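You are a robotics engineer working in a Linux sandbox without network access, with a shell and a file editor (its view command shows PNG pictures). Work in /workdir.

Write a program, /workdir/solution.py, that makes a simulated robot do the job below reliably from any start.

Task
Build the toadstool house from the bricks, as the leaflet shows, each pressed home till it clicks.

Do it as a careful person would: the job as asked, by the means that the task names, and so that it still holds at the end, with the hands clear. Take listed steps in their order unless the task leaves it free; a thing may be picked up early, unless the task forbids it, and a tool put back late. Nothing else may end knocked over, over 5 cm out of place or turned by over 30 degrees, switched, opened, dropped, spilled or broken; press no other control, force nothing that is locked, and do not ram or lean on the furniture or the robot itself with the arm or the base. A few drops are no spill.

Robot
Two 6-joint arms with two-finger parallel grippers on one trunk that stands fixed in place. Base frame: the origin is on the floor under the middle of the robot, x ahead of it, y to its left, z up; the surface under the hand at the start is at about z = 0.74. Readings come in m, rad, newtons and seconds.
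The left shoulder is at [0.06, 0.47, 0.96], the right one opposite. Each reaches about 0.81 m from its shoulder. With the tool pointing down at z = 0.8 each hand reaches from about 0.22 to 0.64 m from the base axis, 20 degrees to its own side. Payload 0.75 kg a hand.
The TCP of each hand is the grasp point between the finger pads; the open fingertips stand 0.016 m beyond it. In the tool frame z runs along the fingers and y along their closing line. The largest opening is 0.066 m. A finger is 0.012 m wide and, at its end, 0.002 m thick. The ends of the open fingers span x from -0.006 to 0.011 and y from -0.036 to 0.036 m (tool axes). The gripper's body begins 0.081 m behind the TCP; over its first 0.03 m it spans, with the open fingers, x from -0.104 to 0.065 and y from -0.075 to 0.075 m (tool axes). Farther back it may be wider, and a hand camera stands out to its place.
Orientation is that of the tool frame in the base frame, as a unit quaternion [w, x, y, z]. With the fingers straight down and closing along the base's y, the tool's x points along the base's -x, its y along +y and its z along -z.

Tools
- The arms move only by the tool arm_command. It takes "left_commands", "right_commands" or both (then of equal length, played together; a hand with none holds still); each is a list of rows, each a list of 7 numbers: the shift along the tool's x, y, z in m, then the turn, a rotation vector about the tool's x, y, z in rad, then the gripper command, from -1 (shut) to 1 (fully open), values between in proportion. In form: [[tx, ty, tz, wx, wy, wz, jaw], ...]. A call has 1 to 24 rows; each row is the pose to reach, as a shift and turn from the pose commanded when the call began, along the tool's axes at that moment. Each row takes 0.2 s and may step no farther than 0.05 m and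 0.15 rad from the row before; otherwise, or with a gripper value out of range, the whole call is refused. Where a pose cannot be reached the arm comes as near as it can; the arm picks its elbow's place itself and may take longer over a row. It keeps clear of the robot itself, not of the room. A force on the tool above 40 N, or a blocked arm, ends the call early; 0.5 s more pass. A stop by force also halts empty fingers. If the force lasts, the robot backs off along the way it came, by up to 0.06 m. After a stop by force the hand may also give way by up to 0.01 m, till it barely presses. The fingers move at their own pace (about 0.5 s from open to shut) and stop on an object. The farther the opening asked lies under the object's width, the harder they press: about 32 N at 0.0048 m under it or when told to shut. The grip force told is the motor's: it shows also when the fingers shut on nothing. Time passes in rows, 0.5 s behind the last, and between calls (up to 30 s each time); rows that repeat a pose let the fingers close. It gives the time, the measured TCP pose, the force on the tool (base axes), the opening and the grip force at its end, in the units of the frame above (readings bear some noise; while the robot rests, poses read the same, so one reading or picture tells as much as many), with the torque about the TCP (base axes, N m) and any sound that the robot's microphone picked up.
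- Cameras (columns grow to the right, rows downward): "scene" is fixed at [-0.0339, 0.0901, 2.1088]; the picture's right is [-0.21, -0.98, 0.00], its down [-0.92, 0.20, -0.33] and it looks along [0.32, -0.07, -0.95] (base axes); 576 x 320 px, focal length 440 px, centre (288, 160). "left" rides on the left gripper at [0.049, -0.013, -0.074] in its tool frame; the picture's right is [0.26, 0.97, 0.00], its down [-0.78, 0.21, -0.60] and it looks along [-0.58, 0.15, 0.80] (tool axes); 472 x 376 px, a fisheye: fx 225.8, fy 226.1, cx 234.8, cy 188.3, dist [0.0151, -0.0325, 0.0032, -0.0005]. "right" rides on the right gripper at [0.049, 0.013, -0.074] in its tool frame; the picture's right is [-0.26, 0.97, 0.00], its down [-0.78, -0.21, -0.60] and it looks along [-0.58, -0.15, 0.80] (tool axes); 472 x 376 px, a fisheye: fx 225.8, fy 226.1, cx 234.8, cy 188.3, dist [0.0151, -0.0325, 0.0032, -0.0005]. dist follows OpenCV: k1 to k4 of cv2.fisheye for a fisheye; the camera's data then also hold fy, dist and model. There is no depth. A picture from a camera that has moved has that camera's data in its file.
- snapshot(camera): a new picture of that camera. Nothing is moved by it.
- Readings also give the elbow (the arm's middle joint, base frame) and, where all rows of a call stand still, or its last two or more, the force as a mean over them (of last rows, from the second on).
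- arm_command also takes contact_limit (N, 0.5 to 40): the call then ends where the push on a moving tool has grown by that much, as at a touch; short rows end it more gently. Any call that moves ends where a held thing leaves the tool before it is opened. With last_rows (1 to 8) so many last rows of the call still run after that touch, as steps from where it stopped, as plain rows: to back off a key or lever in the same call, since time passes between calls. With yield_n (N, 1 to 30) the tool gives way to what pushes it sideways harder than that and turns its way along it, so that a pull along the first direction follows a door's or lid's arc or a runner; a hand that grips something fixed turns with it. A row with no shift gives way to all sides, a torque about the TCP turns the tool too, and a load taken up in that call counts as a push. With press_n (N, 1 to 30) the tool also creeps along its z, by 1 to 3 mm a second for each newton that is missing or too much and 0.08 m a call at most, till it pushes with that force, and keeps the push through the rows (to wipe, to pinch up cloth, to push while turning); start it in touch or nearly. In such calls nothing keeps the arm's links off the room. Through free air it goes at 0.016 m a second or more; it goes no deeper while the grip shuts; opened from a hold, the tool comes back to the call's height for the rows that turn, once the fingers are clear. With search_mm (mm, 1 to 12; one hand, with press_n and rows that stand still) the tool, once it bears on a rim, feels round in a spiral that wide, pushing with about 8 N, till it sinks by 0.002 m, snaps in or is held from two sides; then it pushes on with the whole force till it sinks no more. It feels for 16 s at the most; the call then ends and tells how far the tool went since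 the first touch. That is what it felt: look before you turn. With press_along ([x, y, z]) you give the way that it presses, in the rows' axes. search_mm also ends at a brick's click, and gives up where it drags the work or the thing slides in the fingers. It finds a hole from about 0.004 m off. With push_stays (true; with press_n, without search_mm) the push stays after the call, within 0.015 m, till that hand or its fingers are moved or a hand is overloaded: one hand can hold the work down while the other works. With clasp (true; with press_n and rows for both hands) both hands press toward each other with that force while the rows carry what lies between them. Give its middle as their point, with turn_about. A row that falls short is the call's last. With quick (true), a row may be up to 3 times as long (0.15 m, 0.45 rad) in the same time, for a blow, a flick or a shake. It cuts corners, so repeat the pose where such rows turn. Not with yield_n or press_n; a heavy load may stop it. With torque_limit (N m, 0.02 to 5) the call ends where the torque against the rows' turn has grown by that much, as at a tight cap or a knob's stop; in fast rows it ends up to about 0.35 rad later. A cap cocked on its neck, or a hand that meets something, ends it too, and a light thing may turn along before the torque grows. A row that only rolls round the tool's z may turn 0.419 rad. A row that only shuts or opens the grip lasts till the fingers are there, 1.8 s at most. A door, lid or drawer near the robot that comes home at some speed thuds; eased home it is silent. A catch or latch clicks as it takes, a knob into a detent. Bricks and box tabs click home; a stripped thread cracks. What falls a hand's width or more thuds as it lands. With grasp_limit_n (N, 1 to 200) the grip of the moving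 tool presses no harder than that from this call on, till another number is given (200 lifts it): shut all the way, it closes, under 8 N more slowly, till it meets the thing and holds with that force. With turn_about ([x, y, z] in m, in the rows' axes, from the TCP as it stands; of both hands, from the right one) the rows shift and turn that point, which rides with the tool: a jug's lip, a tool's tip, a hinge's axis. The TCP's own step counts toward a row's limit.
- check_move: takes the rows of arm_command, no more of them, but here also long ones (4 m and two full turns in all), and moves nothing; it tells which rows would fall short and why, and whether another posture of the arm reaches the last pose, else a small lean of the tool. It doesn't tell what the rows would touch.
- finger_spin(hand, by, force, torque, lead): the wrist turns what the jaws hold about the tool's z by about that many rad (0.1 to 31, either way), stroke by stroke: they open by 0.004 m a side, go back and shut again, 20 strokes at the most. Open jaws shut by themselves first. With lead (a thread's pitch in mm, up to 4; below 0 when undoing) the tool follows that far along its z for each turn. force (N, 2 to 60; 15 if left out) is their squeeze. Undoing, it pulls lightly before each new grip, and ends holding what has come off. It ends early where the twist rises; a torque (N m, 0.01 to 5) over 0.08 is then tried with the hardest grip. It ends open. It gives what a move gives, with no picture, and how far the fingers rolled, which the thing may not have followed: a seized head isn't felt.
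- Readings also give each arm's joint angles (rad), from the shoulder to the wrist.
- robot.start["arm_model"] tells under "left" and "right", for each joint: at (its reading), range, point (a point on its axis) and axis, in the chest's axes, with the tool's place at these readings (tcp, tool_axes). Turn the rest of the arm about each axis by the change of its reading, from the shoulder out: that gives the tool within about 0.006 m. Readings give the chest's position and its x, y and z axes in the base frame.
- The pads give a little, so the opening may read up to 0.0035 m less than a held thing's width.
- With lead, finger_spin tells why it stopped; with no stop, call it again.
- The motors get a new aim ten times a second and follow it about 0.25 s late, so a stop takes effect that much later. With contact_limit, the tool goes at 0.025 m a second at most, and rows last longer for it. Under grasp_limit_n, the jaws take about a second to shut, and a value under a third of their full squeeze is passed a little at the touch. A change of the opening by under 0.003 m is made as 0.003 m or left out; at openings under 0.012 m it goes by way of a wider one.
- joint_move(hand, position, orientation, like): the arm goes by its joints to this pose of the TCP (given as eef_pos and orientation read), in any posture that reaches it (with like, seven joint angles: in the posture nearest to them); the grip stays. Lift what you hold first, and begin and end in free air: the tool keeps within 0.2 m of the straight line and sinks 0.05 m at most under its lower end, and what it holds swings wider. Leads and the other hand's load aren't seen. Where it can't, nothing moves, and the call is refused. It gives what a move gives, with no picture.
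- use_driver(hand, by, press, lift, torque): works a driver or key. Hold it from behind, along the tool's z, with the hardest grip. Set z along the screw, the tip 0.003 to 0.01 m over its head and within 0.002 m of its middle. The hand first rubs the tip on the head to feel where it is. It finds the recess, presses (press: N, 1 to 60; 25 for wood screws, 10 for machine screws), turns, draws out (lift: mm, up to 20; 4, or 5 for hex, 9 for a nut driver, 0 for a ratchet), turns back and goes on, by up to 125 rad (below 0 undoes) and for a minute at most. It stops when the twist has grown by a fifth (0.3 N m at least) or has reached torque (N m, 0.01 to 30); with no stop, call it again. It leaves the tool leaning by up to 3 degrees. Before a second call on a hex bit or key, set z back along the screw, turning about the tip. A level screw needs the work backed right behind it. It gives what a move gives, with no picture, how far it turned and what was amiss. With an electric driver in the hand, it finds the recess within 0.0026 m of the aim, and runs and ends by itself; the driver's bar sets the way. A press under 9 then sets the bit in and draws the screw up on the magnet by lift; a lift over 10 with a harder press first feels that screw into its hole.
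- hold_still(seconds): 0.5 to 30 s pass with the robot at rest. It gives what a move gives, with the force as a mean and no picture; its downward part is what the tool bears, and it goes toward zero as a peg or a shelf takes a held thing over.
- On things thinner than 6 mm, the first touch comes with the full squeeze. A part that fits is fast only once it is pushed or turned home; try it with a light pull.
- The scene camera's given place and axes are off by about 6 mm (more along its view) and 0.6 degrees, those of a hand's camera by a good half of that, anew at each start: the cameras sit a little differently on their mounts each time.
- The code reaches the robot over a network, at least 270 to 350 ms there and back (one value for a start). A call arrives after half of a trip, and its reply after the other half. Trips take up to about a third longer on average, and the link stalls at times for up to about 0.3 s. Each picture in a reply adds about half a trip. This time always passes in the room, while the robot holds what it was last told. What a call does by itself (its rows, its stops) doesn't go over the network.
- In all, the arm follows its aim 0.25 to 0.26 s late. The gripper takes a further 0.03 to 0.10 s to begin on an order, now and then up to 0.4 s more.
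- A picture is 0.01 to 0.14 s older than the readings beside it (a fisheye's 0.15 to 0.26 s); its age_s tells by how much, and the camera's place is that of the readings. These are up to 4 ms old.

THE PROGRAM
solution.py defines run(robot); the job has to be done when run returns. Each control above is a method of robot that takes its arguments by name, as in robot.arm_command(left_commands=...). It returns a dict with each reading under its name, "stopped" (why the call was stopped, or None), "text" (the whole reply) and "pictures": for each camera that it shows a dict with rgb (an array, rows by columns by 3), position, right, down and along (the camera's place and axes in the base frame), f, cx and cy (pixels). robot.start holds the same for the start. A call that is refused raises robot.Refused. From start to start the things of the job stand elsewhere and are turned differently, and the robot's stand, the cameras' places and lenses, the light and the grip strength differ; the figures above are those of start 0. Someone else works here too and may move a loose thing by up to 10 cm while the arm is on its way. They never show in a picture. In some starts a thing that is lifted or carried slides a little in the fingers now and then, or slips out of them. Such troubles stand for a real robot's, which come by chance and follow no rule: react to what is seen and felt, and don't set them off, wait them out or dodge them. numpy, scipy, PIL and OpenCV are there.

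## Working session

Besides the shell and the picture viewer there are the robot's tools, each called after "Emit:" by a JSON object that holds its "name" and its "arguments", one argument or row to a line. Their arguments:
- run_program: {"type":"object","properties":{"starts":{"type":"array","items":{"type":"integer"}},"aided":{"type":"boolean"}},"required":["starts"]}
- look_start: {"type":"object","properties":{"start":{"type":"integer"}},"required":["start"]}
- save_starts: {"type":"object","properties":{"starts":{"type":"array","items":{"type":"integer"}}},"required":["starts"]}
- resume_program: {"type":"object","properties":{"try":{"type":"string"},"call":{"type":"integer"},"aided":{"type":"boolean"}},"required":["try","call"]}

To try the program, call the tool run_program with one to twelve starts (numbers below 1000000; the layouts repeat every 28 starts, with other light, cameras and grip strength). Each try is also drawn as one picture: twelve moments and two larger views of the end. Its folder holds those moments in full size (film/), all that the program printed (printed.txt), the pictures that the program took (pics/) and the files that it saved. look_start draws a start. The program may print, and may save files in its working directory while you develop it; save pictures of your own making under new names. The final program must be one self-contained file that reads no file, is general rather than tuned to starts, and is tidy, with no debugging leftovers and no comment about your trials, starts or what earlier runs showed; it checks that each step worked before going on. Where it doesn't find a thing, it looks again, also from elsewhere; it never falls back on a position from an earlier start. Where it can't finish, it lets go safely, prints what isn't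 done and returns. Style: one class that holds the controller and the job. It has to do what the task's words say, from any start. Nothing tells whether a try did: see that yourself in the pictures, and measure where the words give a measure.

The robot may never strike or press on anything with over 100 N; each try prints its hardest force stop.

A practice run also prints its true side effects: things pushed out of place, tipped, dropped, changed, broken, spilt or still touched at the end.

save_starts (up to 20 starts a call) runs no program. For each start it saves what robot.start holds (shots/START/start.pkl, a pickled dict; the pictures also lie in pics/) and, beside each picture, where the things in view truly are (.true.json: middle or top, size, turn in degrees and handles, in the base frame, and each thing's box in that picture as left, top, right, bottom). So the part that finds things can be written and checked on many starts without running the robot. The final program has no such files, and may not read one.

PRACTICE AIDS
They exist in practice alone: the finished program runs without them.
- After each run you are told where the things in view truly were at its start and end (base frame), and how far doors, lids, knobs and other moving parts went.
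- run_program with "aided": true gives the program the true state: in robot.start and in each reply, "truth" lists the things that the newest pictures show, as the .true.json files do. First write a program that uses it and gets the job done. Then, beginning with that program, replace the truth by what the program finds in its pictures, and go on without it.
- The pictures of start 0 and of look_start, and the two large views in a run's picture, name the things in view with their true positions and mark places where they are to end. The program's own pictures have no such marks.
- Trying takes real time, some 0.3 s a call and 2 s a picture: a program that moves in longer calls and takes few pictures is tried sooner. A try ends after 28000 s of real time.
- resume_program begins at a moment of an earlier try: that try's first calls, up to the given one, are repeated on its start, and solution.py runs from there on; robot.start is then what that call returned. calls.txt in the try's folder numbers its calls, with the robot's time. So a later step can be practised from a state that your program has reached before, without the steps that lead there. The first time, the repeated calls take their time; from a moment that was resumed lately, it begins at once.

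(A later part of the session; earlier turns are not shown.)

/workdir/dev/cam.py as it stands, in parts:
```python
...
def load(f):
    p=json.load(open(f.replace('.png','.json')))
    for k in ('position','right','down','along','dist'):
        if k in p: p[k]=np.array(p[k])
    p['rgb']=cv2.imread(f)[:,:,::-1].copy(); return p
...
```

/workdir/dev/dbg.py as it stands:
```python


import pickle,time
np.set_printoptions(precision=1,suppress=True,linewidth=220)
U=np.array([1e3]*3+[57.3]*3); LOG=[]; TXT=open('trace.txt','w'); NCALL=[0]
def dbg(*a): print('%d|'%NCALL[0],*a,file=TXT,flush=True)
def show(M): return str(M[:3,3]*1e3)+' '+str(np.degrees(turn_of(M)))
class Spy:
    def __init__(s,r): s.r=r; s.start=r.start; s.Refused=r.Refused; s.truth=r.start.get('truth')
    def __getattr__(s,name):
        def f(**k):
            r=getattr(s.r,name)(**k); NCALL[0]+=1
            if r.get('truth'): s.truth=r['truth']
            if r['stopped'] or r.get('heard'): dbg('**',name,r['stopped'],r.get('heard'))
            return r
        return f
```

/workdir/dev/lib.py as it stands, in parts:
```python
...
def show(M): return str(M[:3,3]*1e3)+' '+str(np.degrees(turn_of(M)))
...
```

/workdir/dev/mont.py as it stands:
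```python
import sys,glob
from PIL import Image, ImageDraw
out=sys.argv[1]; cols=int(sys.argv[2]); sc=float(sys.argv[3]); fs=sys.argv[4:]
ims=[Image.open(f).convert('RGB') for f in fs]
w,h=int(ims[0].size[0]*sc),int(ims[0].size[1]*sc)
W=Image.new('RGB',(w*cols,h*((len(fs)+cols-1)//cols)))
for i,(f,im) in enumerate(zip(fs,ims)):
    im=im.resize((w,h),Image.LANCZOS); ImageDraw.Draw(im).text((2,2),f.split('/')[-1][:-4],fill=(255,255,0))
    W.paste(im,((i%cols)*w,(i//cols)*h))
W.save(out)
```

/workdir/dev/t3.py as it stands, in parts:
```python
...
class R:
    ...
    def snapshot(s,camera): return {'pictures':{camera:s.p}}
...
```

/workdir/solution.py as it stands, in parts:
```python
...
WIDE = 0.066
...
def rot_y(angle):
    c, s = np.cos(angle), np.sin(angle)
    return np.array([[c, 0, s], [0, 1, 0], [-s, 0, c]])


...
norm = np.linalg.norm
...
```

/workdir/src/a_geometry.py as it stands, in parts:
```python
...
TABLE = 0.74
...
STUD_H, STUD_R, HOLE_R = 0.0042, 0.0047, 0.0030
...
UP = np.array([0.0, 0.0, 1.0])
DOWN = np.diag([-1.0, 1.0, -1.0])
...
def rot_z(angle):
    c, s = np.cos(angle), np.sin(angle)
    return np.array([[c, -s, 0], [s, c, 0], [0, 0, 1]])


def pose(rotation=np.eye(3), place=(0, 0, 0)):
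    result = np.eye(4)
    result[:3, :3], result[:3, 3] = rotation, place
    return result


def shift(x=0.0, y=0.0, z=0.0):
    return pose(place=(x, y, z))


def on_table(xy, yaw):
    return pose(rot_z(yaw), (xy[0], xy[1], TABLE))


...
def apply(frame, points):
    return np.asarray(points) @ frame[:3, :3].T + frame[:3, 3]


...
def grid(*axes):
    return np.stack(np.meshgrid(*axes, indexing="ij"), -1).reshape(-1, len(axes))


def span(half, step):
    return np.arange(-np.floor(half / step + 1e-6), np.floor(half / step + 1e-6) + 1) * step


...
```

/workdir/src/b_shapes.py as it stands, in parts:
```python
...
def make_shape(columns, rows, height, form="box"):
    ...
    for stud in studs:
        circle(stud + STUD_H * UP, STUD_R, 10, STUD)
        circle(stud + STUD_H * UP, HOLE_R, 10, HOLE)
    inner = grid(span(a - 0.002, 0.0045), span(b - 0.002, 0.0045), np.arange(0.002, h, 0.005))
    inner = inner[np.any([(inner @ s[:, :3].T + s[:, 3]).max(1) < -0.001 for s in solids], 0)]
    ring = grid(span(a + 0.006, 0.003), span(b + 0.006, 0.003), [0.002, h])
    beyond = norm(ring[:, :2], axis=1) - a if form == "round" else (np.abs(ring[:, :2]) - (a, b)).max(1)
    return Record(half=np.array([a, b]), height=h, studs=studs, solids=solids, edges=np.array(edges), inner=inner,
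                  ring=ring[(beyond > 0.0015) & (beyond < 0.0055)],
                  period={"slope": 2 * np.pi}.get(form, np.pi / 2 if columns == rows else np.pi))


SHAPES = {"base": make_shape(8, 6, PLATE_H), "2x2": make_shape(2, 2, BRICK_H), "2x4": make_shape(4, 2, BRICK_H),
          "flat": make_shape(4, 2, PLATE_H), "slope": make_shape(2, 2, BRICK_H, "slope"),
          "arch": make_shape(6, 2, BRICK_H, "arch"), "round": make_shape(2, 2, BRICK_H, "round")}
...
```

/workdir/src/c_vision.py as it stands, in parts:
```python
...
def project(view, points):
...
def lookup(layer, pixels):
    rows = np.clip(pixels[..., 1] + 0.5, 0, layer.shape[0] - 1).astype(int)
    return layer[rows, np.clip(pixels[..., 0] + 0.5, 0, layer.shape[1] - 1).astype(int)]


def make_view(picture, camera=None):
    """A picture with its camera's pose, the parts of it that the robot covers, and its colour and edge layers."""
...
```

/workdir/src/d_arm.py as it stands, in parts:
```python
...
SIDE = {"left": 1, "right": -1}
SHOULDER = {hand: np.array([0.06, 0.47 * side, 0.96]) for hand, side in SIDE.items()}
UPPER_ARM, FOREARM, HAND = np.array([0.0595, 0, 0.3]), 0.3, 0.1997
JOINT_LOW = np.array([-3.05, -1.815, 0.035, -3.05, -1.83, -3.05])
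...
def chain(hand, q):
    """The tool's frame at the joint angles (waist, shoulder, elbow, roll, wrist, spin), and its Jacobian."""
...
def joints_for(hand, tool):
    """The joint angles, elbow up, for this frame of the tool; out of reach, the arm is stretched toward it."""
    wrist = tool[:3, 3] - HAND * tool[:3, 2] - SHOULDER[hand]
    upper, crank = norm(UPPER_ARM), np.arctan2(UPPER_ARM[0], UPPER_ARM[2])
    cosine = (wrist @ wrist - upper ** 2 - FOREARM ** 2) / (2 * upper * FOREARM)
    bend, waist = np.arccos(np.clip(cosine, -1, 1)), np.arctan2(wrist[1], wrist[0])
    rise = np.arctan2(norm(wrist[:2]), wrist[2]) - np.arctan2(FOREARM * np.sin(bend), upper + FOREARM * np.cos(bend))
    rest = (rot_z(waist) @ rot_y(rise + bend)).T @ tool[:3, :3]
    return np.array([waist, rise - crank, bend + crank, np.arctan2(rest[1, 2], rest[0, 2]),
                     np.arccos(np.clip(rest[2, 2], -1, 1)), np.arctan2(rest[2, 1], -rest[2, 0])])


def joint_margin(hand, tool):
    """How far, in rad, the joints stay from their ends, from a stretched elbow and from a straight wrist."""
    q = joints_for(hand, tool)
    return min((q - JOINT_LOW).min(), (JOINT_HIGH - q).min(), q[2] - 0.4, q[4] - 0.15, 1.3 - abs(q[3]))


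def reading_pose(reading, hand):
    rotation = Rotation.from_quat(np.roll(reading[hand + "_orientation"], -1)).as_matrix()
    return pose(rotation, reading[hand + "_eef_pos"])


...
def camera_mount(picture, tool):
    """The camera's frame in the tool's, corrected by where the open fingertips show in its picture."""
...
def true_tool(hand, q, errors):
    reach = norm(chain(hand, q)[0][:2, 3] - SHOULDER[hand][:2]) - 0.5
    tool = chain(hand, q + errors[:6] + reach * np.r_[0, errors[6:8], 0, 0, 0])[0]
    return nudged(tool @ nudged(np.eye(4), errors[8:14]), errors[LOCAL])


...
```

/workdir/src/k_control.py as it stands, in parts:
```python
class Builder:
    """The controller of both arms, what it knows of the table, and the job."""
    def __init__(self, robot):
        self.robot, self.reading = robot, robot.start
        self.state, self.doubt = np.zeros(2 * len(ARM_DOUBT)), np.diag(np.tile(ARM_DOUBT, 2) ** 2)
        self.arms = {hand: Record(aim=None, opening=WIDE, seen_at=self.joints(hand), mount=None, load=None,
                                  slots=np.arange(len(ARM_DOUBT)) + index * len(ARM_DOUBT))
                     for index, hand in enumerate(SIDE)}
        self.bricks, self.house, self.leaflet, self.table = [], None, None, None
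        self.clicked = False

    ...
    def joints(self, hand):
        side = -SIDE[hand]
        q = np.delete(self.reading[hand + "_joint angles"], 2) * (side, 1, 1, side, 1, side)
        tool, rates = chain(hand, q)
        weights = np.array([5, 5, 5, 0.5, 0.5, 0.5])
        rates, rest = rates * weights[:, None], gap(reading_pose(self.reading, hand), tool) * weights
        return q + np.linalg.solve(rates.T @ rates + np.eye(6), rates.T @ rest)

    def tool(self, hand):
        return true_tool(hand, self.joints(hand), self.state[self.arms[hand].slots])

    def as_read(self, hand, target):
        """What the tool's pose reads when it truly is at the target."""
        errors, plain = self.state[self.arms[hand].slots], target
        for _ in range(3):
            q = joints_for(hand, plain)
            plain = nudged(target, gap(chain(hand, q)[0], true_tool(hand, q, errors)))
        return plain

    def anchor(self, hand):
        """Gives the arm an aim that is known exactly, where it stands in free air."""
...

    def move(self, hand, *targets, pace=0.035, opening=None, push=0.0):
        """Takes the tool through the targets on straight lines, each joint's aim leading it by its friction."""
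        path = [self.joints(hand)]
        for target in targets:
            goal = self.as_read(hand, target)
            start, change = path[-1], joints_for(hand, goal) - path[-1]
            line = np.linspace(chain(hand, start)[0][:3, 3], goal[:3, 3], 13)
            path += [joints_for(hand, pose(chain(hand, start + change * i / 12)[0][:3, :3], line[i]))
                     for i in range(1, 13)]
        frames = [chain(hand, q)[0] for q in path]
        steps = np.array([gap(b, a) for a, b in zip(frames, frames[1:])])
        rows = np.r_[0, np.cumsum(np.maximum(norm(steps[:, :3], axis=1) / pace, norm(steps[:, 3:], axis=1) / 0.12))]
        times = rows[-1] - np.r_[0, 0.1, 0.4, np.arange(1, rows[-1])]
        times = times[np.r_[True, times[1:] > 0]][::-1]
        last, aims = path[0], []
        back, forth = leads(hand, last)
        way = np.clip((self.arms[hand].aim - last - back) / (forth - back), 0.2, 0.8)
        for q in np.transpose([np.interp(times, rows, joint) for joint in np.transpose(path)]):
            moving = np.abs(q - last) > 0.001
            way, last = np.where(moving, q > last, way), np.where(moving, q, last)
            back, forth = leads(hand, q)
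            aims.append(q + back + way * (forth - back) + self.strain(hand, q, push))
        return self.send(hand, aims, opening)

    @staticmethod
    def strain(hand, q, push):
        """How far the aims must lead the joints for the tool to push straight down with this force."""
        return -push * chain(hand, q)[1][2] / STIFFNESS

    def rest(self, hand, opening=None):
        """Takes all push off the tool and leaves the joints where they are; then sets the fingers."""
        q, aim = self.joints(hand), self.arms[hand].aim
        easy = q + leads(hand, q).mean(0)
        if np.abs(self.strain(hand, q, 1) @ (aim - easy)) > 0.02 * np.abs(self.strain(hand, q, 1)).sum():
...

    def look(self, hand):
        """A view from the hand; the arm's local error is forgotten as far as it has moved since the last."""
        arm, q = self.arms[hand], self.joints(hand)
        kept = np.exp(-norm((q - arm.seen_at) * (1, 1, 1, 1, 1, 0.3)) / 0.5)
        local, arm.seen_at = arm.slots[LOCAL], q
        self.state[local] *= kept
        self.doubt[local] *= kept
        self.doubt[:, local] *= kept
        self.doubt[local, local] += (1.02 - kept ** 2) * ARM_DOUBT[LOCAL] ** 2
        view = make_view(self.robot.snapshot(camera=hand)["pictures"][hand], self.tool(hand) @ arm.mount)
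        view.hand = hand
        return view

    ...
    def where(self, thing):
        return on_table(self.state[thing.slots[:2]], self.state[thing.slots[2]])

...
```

View /tmp/m.png

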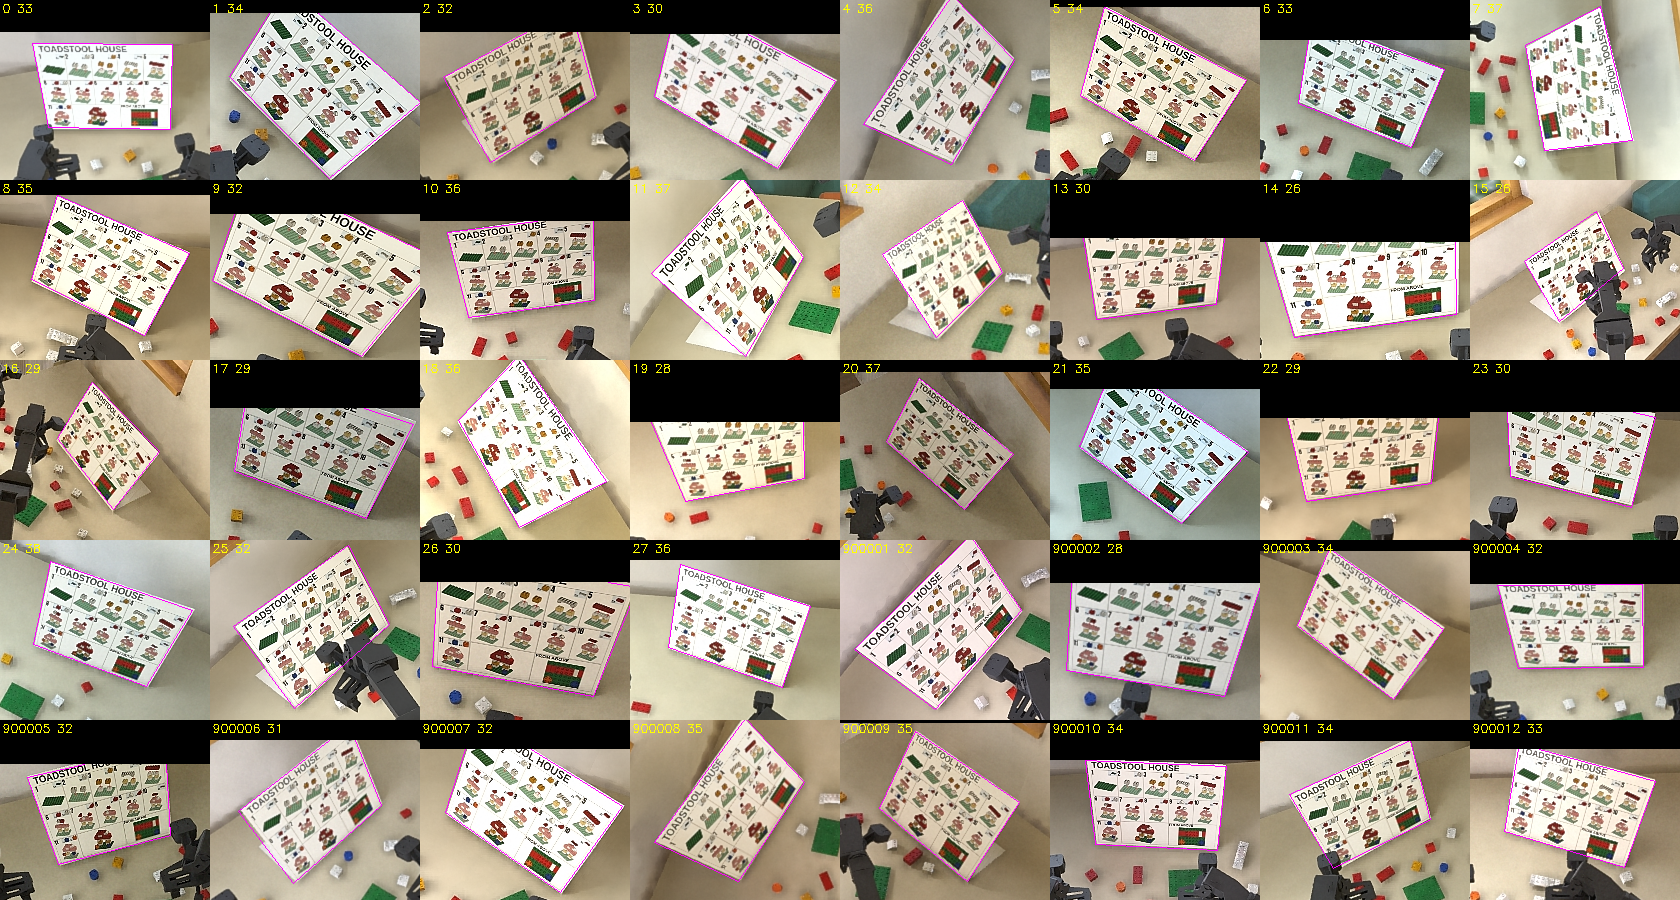

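```bash
cd /workdir && cat > src/e_room.py <<'E'


# ---------------------------------------------------------------- the room

CELL = 0.002
CELLS = grid(np.arange(-0.8, 0.8, CELL), np.arange(0, 1.1, CELL))[:, ::-1].reshape(800, 550, 2)
SHEET, SHEET_LEAN = np.array([0.425, 0.30]), np.radians(30)

# The gripper's body, its camera and what lies behind them, as points in the tool's frame.
BODY = np.vstack([grid(np.linspace(-0.104, 0.065, 9), np.linspace(-0.075, 0.075, 8), [-0.081]),
                  grid([0.04, 0.055, 0.07], span(0.03, 0.015), [-0.069]), grid([0.085], span(0.03, 0.015), [-0.09]),
                  grid(np.linspace(-0.13, 0.08, 8), span(0.06, 0.03), [-0.14]), grid(*[span(0.05, 0.025)] * 2, [-0.2])])


def cell_of(points):
    return (points[..., :2] - CELLS[0, 0]) / CELL


def hand_points(opening):
    across_, out, side, back = grid(np.linspace(0, 1, 4), [0, 0.5, 1], [-1, 1], np.linspace(0, 0.31, 10) ** 2).T
    x = (1 - across_) * (-0.002 - 0.36 * back) + across_ * (0.009 + 0.13 * back)
    y = side * (opening / 2 + out * np.minimum(0.003 + 0.6 * back, 0.042))
    return np.vstack([np.c_[x, y, 0.016 - back], BODY])


def clearance(heights, hand, tool, points):
    """How high the points that ride with the tool, and the forearm, stay above the map of heights."""
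    wrist = tool[:3, 3] - HAND * tool[:3, 2]
    forearm = wrist + np.outer(np.linspace(0, 0.4, 10), (SHOULDER[hand] - wrist) * (1, 1, 0)) - 0.05 * UP
    points = np.vstack([apply(tool, points), forearm])
    return (points[:, 2] - lookup(heights, cell_of(points))).min()


def height_map(ground, solids, margin):
    """The heights of the ground and the solids on it, each grown sideways by the margin."""
    heights = ground.copy()
    for kind, frame in sorted(solids, key=lambda solid: apply(solid[1], SHAPES[solid[0]].corners)[:, 2].max()):
        corners = apply(frame, SHAPES[kind].corners)
        cv2.fillConvexPoly(heights, cv2.convexHull(cell_of(corners).round().astype(np.int32)), corners[:, 2].max())
    size = 2 * round(margin / CELL) + 1
    return cv2.dilate(np.maximum(heights, ground), cv2.getStructuringElement(cv2.MORPH_ELLIPSE, (size, size)))


def on_sheet(flat):
    """Points of the leaflet, given from its middle, in the frame of its lower edge."""
    up = flat[:, 1] + SHEET[1] / 2
    return np.c_[up * np.sin(SHEET_LEAN), flat[:, 0], up * np.cos(SHEET_LEAN)]


def ground_with(leaflet):
    behind, aside = np.moveaxis((CELLS - leaflet[:2, 3]) @ leaflet[:2, :2], 2, 0) + [[[0.008]], [[0]]]
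    under = (behind > 0) & (behind < 0.35) & (np.abs(aside) < SHEET[0] / 2 + 0.012)
    return (TABLE + under * np.minimum(0.01 + behind / np.tan(SHEET_LEAN), 0.275)).astype(np.float32)


def find_leaflet(view):
    """The frame of the leaflet's lower edge: a sheet full of print, lighter than what lies round it."""
    grey = view.image.min(2)
    paper = cv2.morphologyEx(grey, cv2.MORPH_CLOSE, np.ones((27, 27), np.uint8))
    ink = cv2.GaussianBlur(((grey < 0.65 * paper) & view.clear).astype(np.float32), (0, 0), 4).clip(0, 0.2) - 0.06
    light = cv2.GaussianBlur(np.log(view.image[..., 2] + 20), (0, 0), 1)
    flat = grid(span(0.25, 0.025), span(0.175, 0.025))
    beyond = (np.abs(flat) - SHEET / 2).max(1)
    points, signs = on_sheet(flat), 1.0 * (beyond < -0.014) - (beyond > 0.004)
    border = grid(np.linspace(-1, 1, 20), [-1, 1])
    rims = [on_sheet(np.vstack([border, border[:, ::-1]]) * (SHEET / 2 + out)) for out in (-0.006, 0.006)]
    best = on_table((0.7, 0.05), 0)
    for reach, step, swing, weight in ((0.36, 0.02, 0.8, 0), (0.05, 0.005, 0.24, 1.5), (0.008, 0.002, 0.03, 1.5)):
        moves, found = grid(span(reach, step), span(reach, step), [0]), []
        for frame in (best @ pose(rot_z(yaw)) for yaw in span(swing, swing / 8)):
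            face, inner, outer = (project(view, apply(frame, p) + moves[:, None]) for p in (points, *rims))
            edge = (lookup(light, inner) - lookup(light, outer)).clip(-0.15, 0.15)
            score = lookup(ink * view.clear, face) @ signs
            score += weight * (edge * lookup(view.clear, inner) * lookup(view.clear, outer)).sum(1)
            found.append((score.max(), shift(*moves[score.argmax()]) @ frame))
        score, best = max(found, key=lambda entry: entry[0])
    return best if score > 15 else None
E
python - <<'E'
s=open('/workdir/src/b_shapes.py').read()
s=s.replace("""ring=ring[(beyond > 0.0015) & (beyond < 0.0055)],""","""ring=ring[(beyond > 0.0015) & (beyond < 0.0055)], corners=grid([-a, a], [-b, b], [0, h + STUD_H]),""")
open('/workdir/src/b_shapes.py','w').write(s)
s=open('/workdir/src/d_arm.py').read()
s=s.replace("np.clip(cosine, -1, 1)), np.arctan2(wrist[1]","np.clip(cosine, -1, 0.99)), np.arctan2(wrist[1]")
open('/workdir/src/d_arm.py','w').write(s)
E
cat > /tmp/t.py <<'E'
exec(open('dev/lib.py').read())
st=pickle.load(open('shots/3/start.pkl','rb')); v=make_view(st['pictures']['scene']); t=time.time(); f=find_leaflet(v); print(show(f),time.time()-t)
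g=ground_with(f); t=time.time(); h=height_map(g,[('base',on_table((0.4,0.1),0.3))],0.014); print(time.time()-t,h.shape,h.max())
t=time.time(); print(clearance(h,'left',pose(DOWN,(0.4,0.1,0.8)),hand_points(0.05)),time.time()-t)
E
python /tmp/t.py
```

```text
[665. 110. 740.] [  0.    0.  -15.7] 0.6724708080291748
0.004393100738525391 (800, 550) 1.015
0.03340001964569095 0.00038933753967285156
```

```bash
cd /workdir && python - <<'E'
s=open('src/k_control.py').read()
a=s.index("    def move(self"); b=s.index("        frames = [chain(hand, q)[0] for q in path]")
s=s[:a]+'''    def path(self, hand, targets):
        """Joint angles that take the tool from where it is through the targets on straight lines."""
        path = [self.joints(hand)]
        for target in targets:
            goal = self.as_read(hand, target)
            start, change = path[-1], joints_for(hand, goal) - path[-1]
            begin = chain(hand, start)[0][:3, 3]
            for t in np.linspace(0, 1, 6 + int(norm(goal[:3, 3] - begin) / 0.025 + abs(change[5]) / 0.25))[1:]:
                rotation = chain(hand, start + t * change)[0][:3, :3]
                path.append(joints_for(hand, pose(rotation, begin + t * (goal[:3, 3] - begin))))
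        return path

    def move(self, hand, *targets, pace=0.035, opening=None, push=0.0):
        """Takes the tool through the targets, each joint's aim leading it by its friction."""
        path = self.path(hand, targets)
'''+s[b:]
s=s.replace('''    @staticmethod
    def strain''','''    def travel(self, hand, target, opening=None):
        """Moves to the target high enough above all that is known, after the other arm has made room."""
        other = "left" if hand == "right" else "right"
        if target is not PARKED[hand] and norm(self.tool(other)[:3, 3] - PARKED[other][:3, 3]) > 0.06:
            self.travel(other, PARKED[other], WIDE)
        arm, start = self.arms[hand], self.tool(hand)
        heights, points = self.heights(0.012), self.riders(hand, max(arm.opening, opening or 0))
        for level in np.arange(min(start[2, 3], target[2, 3]), TABLE + 0.35, 0.015):
            ends = [shift(z=max(level - end[2, 3], 0)) @ end for end in (start, target)]
            path = self.path(hand, ends)[len(self.path(hand, ends[:1])) - 1:]
            errors = self.state[arm.slots]
            if min(clearance(heights, hand, true_tool(hand, q, errors), points) for q in path) > 0.009:
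                break
        self.move(hand, ends[0], pace=0.02 if level > start[2, 3] + 0.002 else 1)
        self.move(hand, ends[1], target, opening=opening)

    @staticmethod
    def strain''')
s=s.replace('''    def look(self, hand):''','''    def solids(self, *skipped):
        """The kind and frame of each part that stands on the table."""
        things = [t for t in [self.house] + self.bricks if t and all(t is not s for s in skipped)]
        return [(p.kind, self.where(thing) @ p.pose) for thing in things for p in thing.parts]

    def heights(self, margin, *skipped):
        return height_map(self.ground, self.solids(*skipped), margin)

    def riders(self, hand, opening):
        """The points of the hand and its load in the tool's frame."""
        load = self.arms[hand].load
        held = [apply(load.held, SHAPES[load.parts[0].kind].edges[::3, :3])] if load else []
        return np.vstack([hand_points(WIDE if load is None and opening == 0 else opening)] + held)

    def look_at(self, point, distance=0.16, hand=None, swing=0.0):
        """A view of a point of the table from this far beyond the fingers, by the nearer hand unless one is named."""
        hand = hand or ("left" if point[1] > 0 else "right")
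        heading = np.arctan2(*(point[:2] - SHOULDER[hand][:2])[::-1])
        heights, points = self.heights(0.015), hand_points(WIDE)
        for back, lean in grid(distance + np.arange(0, 0.3, 0.04), np.arange(0, 0.9, 0.12)):
            tool = on_table(point, heading) @ pose(rot_y(-lean) @ rot_z(swing) @ DOWN) @ shift(z=-back)
            if joint_margin(hand, tool) > 0.1 and clearance(heights, hand, tool, points) > 0.02:
                self.travel(hand, tool, WIDE)
                break
        return self.look(hand)

    def look(self, hand):''')
s=s.replace("self.bricks, self.house, self.leaflet, self.table = [], None, None, None","self.bricks, self.house, self.leaflet = [], None, None\n        self.ground = np.full(CELLS.shape[:2], TABLE, np.float32)")
open('src/k_control.py','w').write(s)
s=open('src/d_arm.py').read()
s=s.replace("UPPER_ARM, FOREARM","PARKED = {hand: pose(DOWN, (0.3, 0.47 * side, 1.0)) for hand, side in SIDE.items()}\nUPPER_ARM, FOREARM",1)
open('src/d_arm.py','w').write(s)
E
cat > dev/e4.py <<'E'
def run(robot):
    s=Builder(Spy(robot)); log=[]
    for a in SIDE:
        s.arms[a].mount=camera_mount(robot.start['pictures'][a],reading_pose(robot.start,a)); s.anchor(a)
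    for a in SIDE: s.travel(a,PARKED[a])
    pic=s.robot.snapshot(camera='scene')['pictures']['scene']; log.append(dict(hand='scene',pic=pic,truth=s.robot.truth,mounts={a:s.arms[a].mount for a in SIDE}))
    s.leaflet=find_leaflet(make_view(pic)); s.ground=ground_with(s.leaflet)
    for p in [(0.33,0.45),(0.47,0.45),(0.61,0.42),(0.6,0.2),(0.47,0.22),(0.33,0.2),(0.37,0.02),(0.52,0.02),(0.58,-0.1),(0.44,-0.12),(0.32,-0.15),(0.34,-0.36),(0.48,-0.33),(0.62,-0.3)]:
        v=s.look_at(np.array(p)); log.append(dict(hand=v.hand,pic=v.lens,reading={k:x for k,x in s.reading.items() if k not in('pictures','text','truth')},truth=s.robot.truth)); dbg(p,show(s.tool(v.hand)),s.reading['time_s'])
    pickle.dump(log,open('log.pkl','wb'))
E
cat src/[a-k]_*.py dev/dbg.py dev/e4.py > solution.py; python -c "import ast;ast.parse(open('solution.py').read())"
```

```text
(no output)
```

Emit:
{"name": "run_program", "arguments": {
  "starts": [1,3,7,11,12,18,20,24],
  "aided": true
}}

```text
start 1: the program ran to its end; ended at 73 s after 51 calls; force stops 0; side effects: none; picture: runs/013_start1/film.png
truly, at the start (base frame, m): green base plate middle [0.379, -0.073, 0.745], turned -12.0 degrees; white two-by-two brick middle [0.449, -0.164, 0.752], turned -88.0 degrees; white two-by-two brick middle [0.359, -0.245, 0.752], turned 95.0 degrees; yellow two-by-two brick middle [0.62, 0.0, 0.752], turned -127.0 degrees; yellow two-by-two brick middle [0.444, 0.255, 0.752], turned -120.0 degrees; white two-by-six arch brick middle [0.504, -0.349, 0.752], turned -120.0 degrees; red two-by-four brick middle [0.459, 0.318, 0.752], turned 20.0 degrees; red two-by-four brick middle [0.58, -0.25, 0.752], turned 29.0 degrees; white two-by-two brick middle [0.525, -0.121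, 0.752], turned -172.0 degrees; red two-by-two brick middle [0.484, 0.043, 0.752], turned -113.0 degrees; red two-by-two sloped brick middle [0.409, 0.092, 0.752], turned -48.0 degrees; red two-by-two sloped brick middle [0.349, -0.337, 0.752], turned -132.0 degrees; red two-by-two brick middle [0.285, 0.183, 0.752], turned 176.0 degrees; red two-by-two sloped brick middle [0.411, -0.246, 0.752], turned -78.0 degrees; white two-by-two sloped brick middle [0.541, 0.201, 0.752], turned -4.0 degrees; red two-by-four building plate middle [0.351, 0.325, 0.745], turned -105.0 degrees
truly, at the end (base frame, m): green base plate middle [0.379, -0.073, 0.745], turned -12.0 degrees; white two-by-two brick middle [0.449, -0.164, 0.752], turned -88.0 degrees; white two-by-two brick middle [0.359, -0.245, 0.752], turned 95.0 degrees; yellow two-by-two brick middle [0.62, 0.0, 0.752], turned -127.0 degrees; yellow two-by-two brick middle [0.444, 0.255, 0.752], turned -120.0 degrees; white two-by-six arch brick middle [0.504, -0.349, 0.752], turned -120.0 degrees; red two-by-four brick middle [0.459, 0.318, 0.752], turned 20.0 degrees; red two-by-four brick middle [0.58, -0.25, 0.752], turned 29.0 degrees; white two-by-two brick middle [0.525, -0.121, 0.752], turned -172.0 degrees; red two-by-two brick middle [0.484, 0.043, 0.752], turned -113.0 degrees; red two-by-two sloped brick middle [0.409, 0.092, 0.752], turned -48.0 degrees; red two-by-two sloped brick middle [0.349, -0.337, 0.752], turned -132.0 degrees; red two-by-two brick middle [0.285, 0.183, 0.752], turned 176.0 degrees; red two-by-two sloped brick middle [0.411, -0.246, 0.752], turned -78.0 degrees; white two-by-two sloped brick middle [0.541, 0.201, 0.752], turned -4.0 degrees; red two-by-four building plate middle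 [0.351, 0.325, 0.745], turned -105.0 degrees

start 3: the program ran to its end; ended at 72 s after 51 calls; force stops 0; side effects: none; picture: runs/013_start3/film.png
truly, at the start (base frame, m): green base plate middle [0.503, 0.017, 0.745], turned -43.0 degrees; white two-by-two brick middle [0.284, 0.059, 0.752], turned -91.0 degrees; white two-by-two brick middle [0.29, -0.045, 0.752], turned -79.0 degrees; yellow two-by-two brick middle [0.504, -0.291, 0.752], turned 36.0 degrees; yellow two-by-two brick middle [0.478, 0.292, 0.752], turned 124.0 degrees; white two-by-six arch brick middle [0.412, -0.224, 0.752], turned 133.0 degrees; red two-by-four brick middle [0.356, 0.345, 0.752], turned 110.0 degrees; red two-by-four brick middle [0.519, -0.156, 0.752], turned -148.0 degrees; white two-by-two brick middle [0.425, -0.14, 0.752], turned -132.0 degrees; red two-by-two brick middle [0.466, 0.172, 0.752], turned -107.0 degrees; red two-by-two sloped brick middle [0.296, 0.171, 0.752], turned 168.0 degrees; red two-by-two sloped brick middle [0.335, -0.309, 0.752], turned 95.0 degrees; red two-by-two brick middle [0.537, 0.356, 0.752], turned 161.0 degrees; red two-by-two sloped brick middle [0.366, -0.075, 0.752], turned -107.0 degrees; white two-by-two sloped brick middle [0.455, 0.357, 0.752], turned -118.0 degrees; red two-by-four building plate middle [0.373, 0.114, 0.745], turned 155.0 degrees
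truly, at the end (base frame, m): green base plate middle [0.503, 0.017, 0.745], turned -43.0 degrees; white two-by-two brick middle [0.284, 0.059, 0.752], turned -91.0 degrees; white two-by-two brick middle [0.29, -0.045, 0.752], turned -79.0 degrees; yellow two-by-two brick middle [0.504, -0.291, 0.752], turned 36.0 degrees; yellow two-by-two brick middle [0.478, 0.292, 0.752], turned 124.0 degrees; white two-by-six arch brick middle [0.412, -0.224, 0.752], turned 133.0 degrees; red two-by-four brick middle [0.356, 0.345, 0.752], turned 110.0 degrees; red two-by-four brick middle [0.519, -0.156, 0.752], turned -148.0 degrees; white two-by-two brick middle [0.425, -0.14, 0.752], turned -132.0 degrees; red two-by-two brick middle [0.466, 0.172, 0.752], turned -107.0 degrees; red two-by-two sloped brick middle [0.296, 0.171, 0.752], turned 168.0 degrees; red two-by-two sloped brick middle [0.335, -0.309, 0.752], turned 95.0 degrees; red two-by-two brick middle [0.537, 0.356, 0.752], turned 161.0 degrees; red two-by-two sloped brick middle [0.366, -0.075, 0.752], turned -107.0 degrees; white two-by-two sloped brick middle [0.455, 0.357, 0.752], turned -118.0 degrees; red two-by-four building plate middle [0.373, 0.114, 0.745], turned 155.0 degrees

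start 7: the program ran to its end; ended at 77 s after 51 calls; force stops 0; side effects: none; picture: runs/013_start7/film.png
truly, at the start (base frame, m): green base plate middle [0.463, 0.066, 0.745], turned -90.0 degrees; white two-by-two brick middle [0.35, 0.072, 0.752], turned -69.0 degrees; white two-by-two brick middle [0.642, -0.13, 0.752], turned -122.0 degrees; yellow two-by-two brick middle [0.307, -0.024, 0.752], turned -67.0 degrees; yellow two-by-two brick middle [0.568, 0.049, 0.752], turned 140.0 degrees; white two-by-six arch brick middle [0.375, -0.132, 0.752], turned 102.0 degrees; red two-by-four brick middle [0.504, 0.235, 0.752], turned 64.0 degrees; red two-by-four brick middle [0.584, 0.166, 0.752], turned 102.0 degrees; white two-by-two brick middle [0.464, -0.327, 0.752], turned -8.0 degrees; red two-by-two brick middle [0.451, 0.318, 0.752], turned -11.0 degrees; red two-by-two sloped brick middle [0.352, 0.14, 0.752], turned 62.0 degrees; red two-by-two sloped brick middle [0.507, -0.176, 0.752], turned -168.0 degrees; red two-by-two brick middle [0.333, 0.319, 0.752], turned -47.0 degrees; red two-by-two sloped brick middle [0.616, -0.03, 0.752], turned 177.0 degrees; white two-by-two sloped brick middle [0.416, 0.174, 0.752], turned -30.0 degrees; red two-by-four building plate middle [0.6, 0.269, 0.745], turned 170.0 degrees
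truly, at the end (base frame, m): green base plate middle [0.463, 0.066, 0.745], turned -90.0 degrees; white two-by-two brick middle [0.35, 0.072, 0.752], turned -69.0 degrees; white two-by-two brick middle [0.642, -0.13, 0.752], turned -122.0 degrees; yellow two-by-two brick middle [0.307, -0.024, 0.752], turned -67.0 degrees; yellow two-by-two brick middle [0.568, 0.049, 0.752], turned 140.0 degrees; white two-by-six arch brick middle [0.375, -0.132, 0.752], turned 102.0 degrees; red two-by-four brick middle [0.504, 0.235, 0.752], turned 64.0 degrees; red two-by-four brick middle [0.584, 0.166, 0.752], turned 102.0 degrees; white two-by-two brick middle [0.464, -0.327, 0.752], turned -8.0 degrees; red two-by-two brick middle [0.451, 0.318, 0.752], turned -11.0 degrees; red two-by-two sloped brick middle [0.352, 0.14, 0.752], turned 62.0 degrees; red two-by-two sloped brick middle [0.507, -0.176, 0.752], turned -168.0 degrees; red two-by-two brick middle [0.333, 0.319, 0.752], turned -47.0 degrees; red two-by-two sloped brick middle [0.616, -0.03, 0.752], turned 177.0 degrees; white two-by-two sloped brick middle [0.416, 0.174, 0.752], turned -30.0 degrees; red two-by-four building plate middle [0.6, 0.269, 0.745], turned 170.0 degrees

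start 11: the program ran to its end; ended at 72 s after 51 calls; force stops 0; side effects: none; picture: runs/013_start11/film.png
truly, at the start (base frame, m): green base plate middle [0.516, 0.029, 0.745], turned 173.0 degrees; white two-by-two brick middle [0.324, -0.066, 0.752], turned -163.0 degrees; white two-by-two brick middle [0.336, -0.3, 0.752], turned -158.0 degrees; yellow two-by-two brick middle [0.469, -0.073, 0.752], turned -80.0 degrees; yellow two-by-two brick middle [0.376, 0.016, 0.752], turned -6.0 degrees; white two-by-six arch brick middle [0.447, -0.274, 0.752], turned 21.0 degrees; red two-by-four brick middle [0.495, 0.368, 0.752], turned 119.0 degrees; red two-by-four brick middle [0.492, -0.159, 0.752], turned -133.0 degrees; white two-by-two brick middle [0.3, -0.148, 0.752], turned 56.0 degrees; red two-by-two brick middle [0.302, 0.168, 0.752], turned 75.0 degrees; red two-by-two sloped brick middle [0.41, 0.438, 0.752], turned 11.0 degrees; red two-by-two sloped brick middle [0.264, 0.048, 0.752], turned 174.0 degrees; red two-by-two brick middle [0.402, 0.129, 0.752], turned 11.0 degrees; red two-by-two sloped brick middle [0.418, -0.145, 0.752], turned -101.0 degrees; white two-by-two sloped brick middle [0.37, 0.067, 0.752], turned 169.0 degrees; red two-by-four building plate middle [0.542, 0.198, 0.745], turned 41.0 degrees
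truly, at the end (base frame, m): green base plate middle [0.516, 0.029, 0.745], turned 173.0 degrees; white two-by-two brick middle [0.324, -0.066, 0.752], turned -163.0 degrees; white two-by-two brick middle [0.336, -0.3, 0.752], turned -158.0 degrees; yellow two-by-two brick middle [0.469, -0.073, 0.752], turned -80.0 degrees; yellow two-by-two brick middle [0.376, 0.016, 0.752], turned -6.0 degrees; white two-by-six arch brick middle [0.447, -0.274, 0.752], turned 21.0 degrees; red two-by-four brick middle [0.495, 0.368, 0.752], turned 119.0 degrees; red two-by-four brick middle [0.492, -0.159, 0.752], turned -133.0 degrees; white two-by-two brick middle [0.3, -0.148, 0.752], turned 56.0 degrees; red two-by-two sloped brick middle [0.41, 0.438, 0.752], turned 11.0 degrees; red two-by-two sloped brick middle [0.264, 0.048, 0.752], turned 174.0 degrees; red two-by-two brick middle [0.402, 0.129, 0.752], turned 11.0 degrees; red two-by-two sloped brick middle [0.418, -0.145, 0.752], turned -101.0 degrees; white two-by-two sloped brick middle [0.37, 0.067, 0.752], turned 169.0 degrees; red two-by-four building plate middle [0.542, 0.198, 0.745], turned 41.0 degrees; blue round brick middle [0.38, 0.192, 0.752], turned 80.0 degrees

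start 12: the program ran to its end; ended at 72 s after 51 calls; force stops 0; side effects: none; picture: runs/013_start12/film.png
truly, at the start (base frame, m): green base plate middle [0.584, 0.091, 0.745], turned -86.0 degrees; white two-by-two brick middle [0.473, 0.034, 0.752], turned 58.0 degrees; white two-by-two brick middle [0.34, -0.194, 0.752], turned -160.0 degrees; yellow two-by-two brick middle [0.589, -0.038, 0.752], turned 145.0 degrees; yellow two-by-two brick middle [0.416, 0.1, 0.752], turned 14.0 degrees; white two-by-six arch brick middle [0.618, -0.233, 0.752], turned -169.0 degrees; red two-by-four brick middle [0.486, -0.059, 0.752], turned -82.0 degrees; red two-by-four brick middle [0.372, -0.091, 0.752], turned 26.0 degrees; white two-by-two brick middle [0.58, -0.399, 0.752], turned -59.0 degrees; red two-by-two brick middle [0.584, 0.198, 0.752], turned 54.0 degrees; red two-by-two sloped brick middle [0.501, 0.435, 0.752], turned 87.0 degrees; red two-by-two sloped brick middle [0.424, -0.341, 0.752], turned 54.0 degrees; red two-by-two brick middle [0.502, 0.238, 0.752], turned 58.0 degrees; red two-by-two sloped brick middle [0.498, -0.253, 0.752], turned -119.0 degrees; white two-by-two sloped brick middle [0.371, 0.297, 0.752], turned -179.0 degrees; red two-by-four building plate middle [0.572, 0.337, 0.745], turned 124.0 degrees
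truly, at the end (base frame, m): green base plate middle [0.584, 0.091, 0.745], turned -86.0 degrees; white two-by-two brick middle [0.473, 0.034, 0.752], turned 58.0 degrees; white two-by-two brick middle [0.34, -0.194, 0.752], turned -160.0 degrees; yellow two-by-two brick middle [0.589, -0.038, 0.752], turned 145.0 degrees; yellow two-by-two brick middle [0.416, 0.1, 0.752], turned 14.0 degrees; white two-by-six arch brick middle [0.618, -0.233, 0.752], turned -169.0 degrees; red two-by-four brick middle [0.486, -0.059, 0.752], turned -82.0 degrees; red two-by-four brick middle [0.372, -0.091, 0.752], turned 26.0 degrees; white two-by-two brick middle [0.58, -0.399, 0.752], turned -59.0 degrees; red two-by-two brick middle [0.584, 0.198, 0.752], turned 54.0 degrees; red two-by-two sloped brick middle [0.501, 0.435, 0.752], turned 87.0 degrees; red two-by-two sloped brick middle [0.424, -0.341, 0.752], turned 54.0 degrees; red two-by-two brick middle [0.502, 0.238, 0.752], turned 58.0 degrees; red two-by-two sloped brick middle [0.498, -0.253, 0.752], turned -119.0 degrees; white two-by-two sloped brick middle [0.371, 0.297, 0.752], turned -179.0 degrees; red two-by-four building plate middle [0.572, 0.337, 0.745], turned 124.0 degrees

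start 18: the program ran to its end; ended at 72 s after 51 calls; force stops 0; side effects: none; picture: runs/013_start18/film.png
truly, at the start (base frame, m): green base plate middle [0.629, -0.137, 0.745], turned -86.0 degrees; white two-by-two brick middle [0.469, 0.195, 0.752], turned -88.0 degrees; white two-by-two brick middle [0.532, 0.013, 0.752], turned 134.0 degrees; yellow two-by-two brick middle [0.36, 0.1, 0.752], turned 13.0 degrees; yellow two-by-two brick middle [0.477, 0.29, 0.752], turned 112.0 degrees; white two-by-six arch brick middle [0.446, -0.124, 0.752], turned 76.0 degrees; red two-by-four brick middle [0.416, 0.026, 0.752], turned -55.0 degrees; red two-by-four brick middle [0.601, 0.024, 0.752], turned -98.0 degrees; white two-by-two brick middle [0.434, -0.228, 0.752], turned 19.0 degrees; red two-by-two brick middle [0.561, 0.229, 0.752], turned 162.0 degrees; red two-by-two sloped brick middle [0.537, 0.147, 0.752], turned 100.0 degrees; red two-by-two sloped brick middle [0.374, -0.128, 0.752], turned 142.0 degrees; red two-by-two brick middle [0.41, 0.473, 0.752], turned -63.0 degrees; red two-by-two sloped brick middle [0.53, -0.064, 0.752], turned 73.0 degrees; white two-by-two sloped brick middle [0.655, 0.296, 0.752], turned 30.0 degrees; red two-by-four building plate middle [0.63, 0.134, 0.745], turned 92.0 degrees
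truly, at the end (base frame, m): green base plate middle [0.629, -0.137, 0.745], turned -86.0 degrees; white two-by-two brick middle [0.469, 0.195, 0.752], turned -88.0 degrees; white two-by-two brick middle [0.532, 0.013, 0.752], turned 134.0 degrees; yellow two-by-two brick middle [0.36, 0.1, 0.752], turned 13.0 degrees; yellow two-by-two brick middle [0.477, 0.29, 0.752], turned 112.0 degrees; white two-by-six arch brick middle [0.446, -0.124, 0.752], turned 76.0 degrees; red two-by-four brick middle [0.416, 0.026, 0.752], turned -55.0 degrees; red two-by-four brick middle [0.601, 0.024, 0.752], turned -98.0 degrees; white two-by-two brick middle [0.434, -0.228, 0.752], turned 19.0 degrees; red two-by-two brick middle [0.561, 0.229, 0.752], turned 162.0 degrees; red two-by-two sloped brick middle [0.537, 0.147, 0.752], turned 100.0 degrees; red two-by-two sloped brick middle [0.374, -0.128, 0.752], turned 142.0 degrees; red two-by-two brick middle [0.41, 0.473, 0.752], turned -63.0 degrees; red two-by-two sloped brick middle [0.53, -0.064, 0.752], turned 73.0 degrees; white two-by-two sloped brick middle [0.655, 0.296, 0.752], turned 30.0 degrees; red two-by-four building plate middle [0.63, 0.134, 0.745], turned 92.0 degrees

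start 20: the program ran to its end; ended at 71 s after 51 calls; force stops 0; side effects: none; picture: runs/013_start20/film.png
truly, at the start (base frame, m): green base plate middle [0.396, 0.28, 0.745], turned -108.0 degrees; white two-by-two brick middle [0.465, 0.029, 0.752], turned -79.0 degrees; white two-by-two brick middle [0.383, -0.072, 0.752], turned -105.0 degrees; yellow two-by-two brick middle [0.477, -0.187, 0.752], turned 145.0 degrees; yellow two-by-two brick middle [0.345, 0.122, 0.752], turned -60.0 degrees; white two-by-six arch brick middle [0.59, -0.211, 0.752], turned -113.0 degrees; red two-by-four brick middle [0.558, 0.07, 0.752], turned -170.0 degrees; red two-by-four brick middle [0.639, -0.315, 0.752], turned 120.0 degrees; white two-by-two brick middle [0.43, -0.321, 0.752], turned 87.0 degrees; red two-by-two brick middle [0.539, 0.325, 0.752], turned 63.0 degrees; red two-by-two sloped brick middle [0.378, -0.003, 0.752], turned 10.0 degrees; red two-by-two sloped brick middle [0.345, -0.286, 0.752], turned 103.0 degrees; red two-by-two brick middle [0.364, 0.447, 0.752], turned 10.0 degrees; red two-by-two sloped brick middle [0.532, -0.112, 0.752], turned -82.0 degrees; white two-by-two sloped brick middle [0.271, 0.417, 0.752], turned 111.0 degrees; red two-by-four building plate middle [0.448, 0.429, 0.745], turned -23.0 degrees
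truly, at the end (base frame, m): green base plate middle [0.396, 0.28, 0.745], turned -108.0 degrees; white two-by-two brick middle [0.465, 0.029, 0.752], turned -79.0 degrees; white two-by-two brick middle [0.383, -0.072, 0.752], turned -105.0 degrees; yellow two-by-two brick middle [0.477, -0.187, 0.752], turned 145.0 degrees; yellow two-by-two brick middle [0.345, 0.122, 0.752], turned -60.0 degrees; white two-by-six arch brick middle [0.59, -0.211, 0.752], turned -113.0 degrees; red two-by-four brick middle [0.558, 0.07, 0.752], turned -170.0 degrees; red two-by-four brick middle [0.639, -0.315, 0.752], turned 120.0 degrees; white two-by-two brick middle [0.43, -0.321, 0.752], turned 87.0 degrees; red two-by-two brick middle [0.539, 0.325, 0.752], turned 63.0 degrees; red two-by-two sloped brick middle [0.378, -0.003, 0.752], turned 10.0 degrees; red two-by-two sloped brick middle [0.345, -0.286, 0.752], turned 103.0 degrees; red two-by-two brick middle [0.364, 0.447, 0.752], turned 10.0 degrees; red two-by-two sloped brick middle [0.532, -0.112, 0.752], turned -82.0 degrees; white two-by-two sloped brick middle [0.271, 0.417, 0.752], turned 111.0 degrees; red two-by-four building plate middle [0.448, 0.429, 0.745], turned -23.0 degrees

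start 24: the program ran to its end; ended at 73 s after 51 calls; force stops 0; side effects: none; picture: runs/013_start24/film.png
truly, at the start (base frame, m): green base plate middle [0.561, 0.038, 0.745], turned -90.0 degrees; white two-by-two brick middle [0.4, -0.076, 0.752], turned -12.0 degrees; white two-by-two brick middle [0.618, -0.068, 0.752], turned 169.0 degrees; yellow two-by-two brick middle [0.468, -0.059, 0.752], turned 86.0 degrees; yellow two-by-two brick middle [0.672, 0.158, 0.752], turned 94.0 degrees; white two-by-six arch brick middle [0.564, -0.187, 0.752], turned 169.0 degrees; red two-by-four brick middle [0.409, 0.222, 0.752], turned -138.0 degrees; red two-by-four brick middle [0.509, -0.281, 0.752], turned 112.0 degrees; white two-by-two brick middle [0.586, -0.306, 0.752], turned -69.0 degrees; red two-by-two brick middle [0.577, 0.392, 0.752], turned -92.0 degrees; red two-by-two sloped brick middle [0.481, 0.198, 0.752], turned 117.0 degrees; red two-by-two sloped brick middle [0.452, 0.02, 0.752], turned -151.0 degrees; red two-by-two brick middle [0.736, 0.328, 0.752], turned 103.0 degrees; red two-by-two sloped brick middle [0.711, -0.135, 0.752], turned -35.0 degrees; white two-by-two sloped brick middle [0.416, 0.093, 0.752], turned -174.0 degrees; red two-by-four building plate middle [0.377, 0.003, 0.745], turned -160.0 degrees
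truly, at the end (base frame, m): green base plate middle [0.561, 0.038, 0.745], turned -90.0 degrees; white two-by-two brick middle [0.4, -0.076, 0.752], turned -12.0 degrees; white two-by-two brick middle [0.618, -0.068, 0.752], turned 169.0 degrees; yellow two-by-two brick middle [0.468, -0.059, 0.752], turned 86.0 degrees; yellow two-by-two brick middle [0.672, 0.158, 0.752], turned 94.0 degrees; white two-by-six arch brick middle [0.564, -0.187, 0.752], turned 169.0 degrees; red two-by-four brick middle [0.409, 0.222, 0.752], turned -138.0 degrees; red two-by-four brick middle [0.509, -0.281, 0.752], turned 112.0 degrees; white two-by-two brick middle [0.586, -0.306, 0.752], turned -69.0 degrees; red two-by-two brick middle [0.577, 0.392, 0.752], turned -92.0 degrees; red two-by-two sloped brick middle [0.481, 0.198, 0.752], turned 117.0 degrees; red two-by-two sloped brick middle [0.452, 0.02, 0.752], turned -151.0 degrees; red two-by-two brick middle [0.736, 0.328, 0.752], turned 103.0 degrees; red two-by-two sloped brick middle [0.711, -0.135, 0.752], turned -35.0 degrees; white two-by-two sloped brick middle [0.416, 0.093, 0.752], turned -174.0 degrees; red two-by-four building plate middle [0.377, 0.003, 0.745], turned -160.0 degrees
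```

```bash
cd /workdir && python dev/mont.py /tmp/m.png 4 0.8 $(ls runs/013_start20/pics/0[0-9][1-9]*.png runs/013_start20/pics/0[1-9]0*.png | sort | sed -n 2,13p); cat runs/013_start20/trace.txt | head -5
```

```text
10| (0.33, 0.45) [330.8 450.4 901. ] [  -6.2 -179.9    0. ] 14.3
13| (0.47, 0.45) [470.3 449.7 899.8] [  -4.7 -179.7    0. ] 18.1
16| (0.61, 0.42) [590.5 422.  899.4] [  7.8 173.1  -0.2] 21.6
19| (0.6, 0.2) [582.  208.5 896.9] [ 39.7 168.6  -2.4] 25.8
22| (0.47, 0.22) [470.2 219.7 895.9] [ -48.4 -173.1   -0.1] 29.4
```

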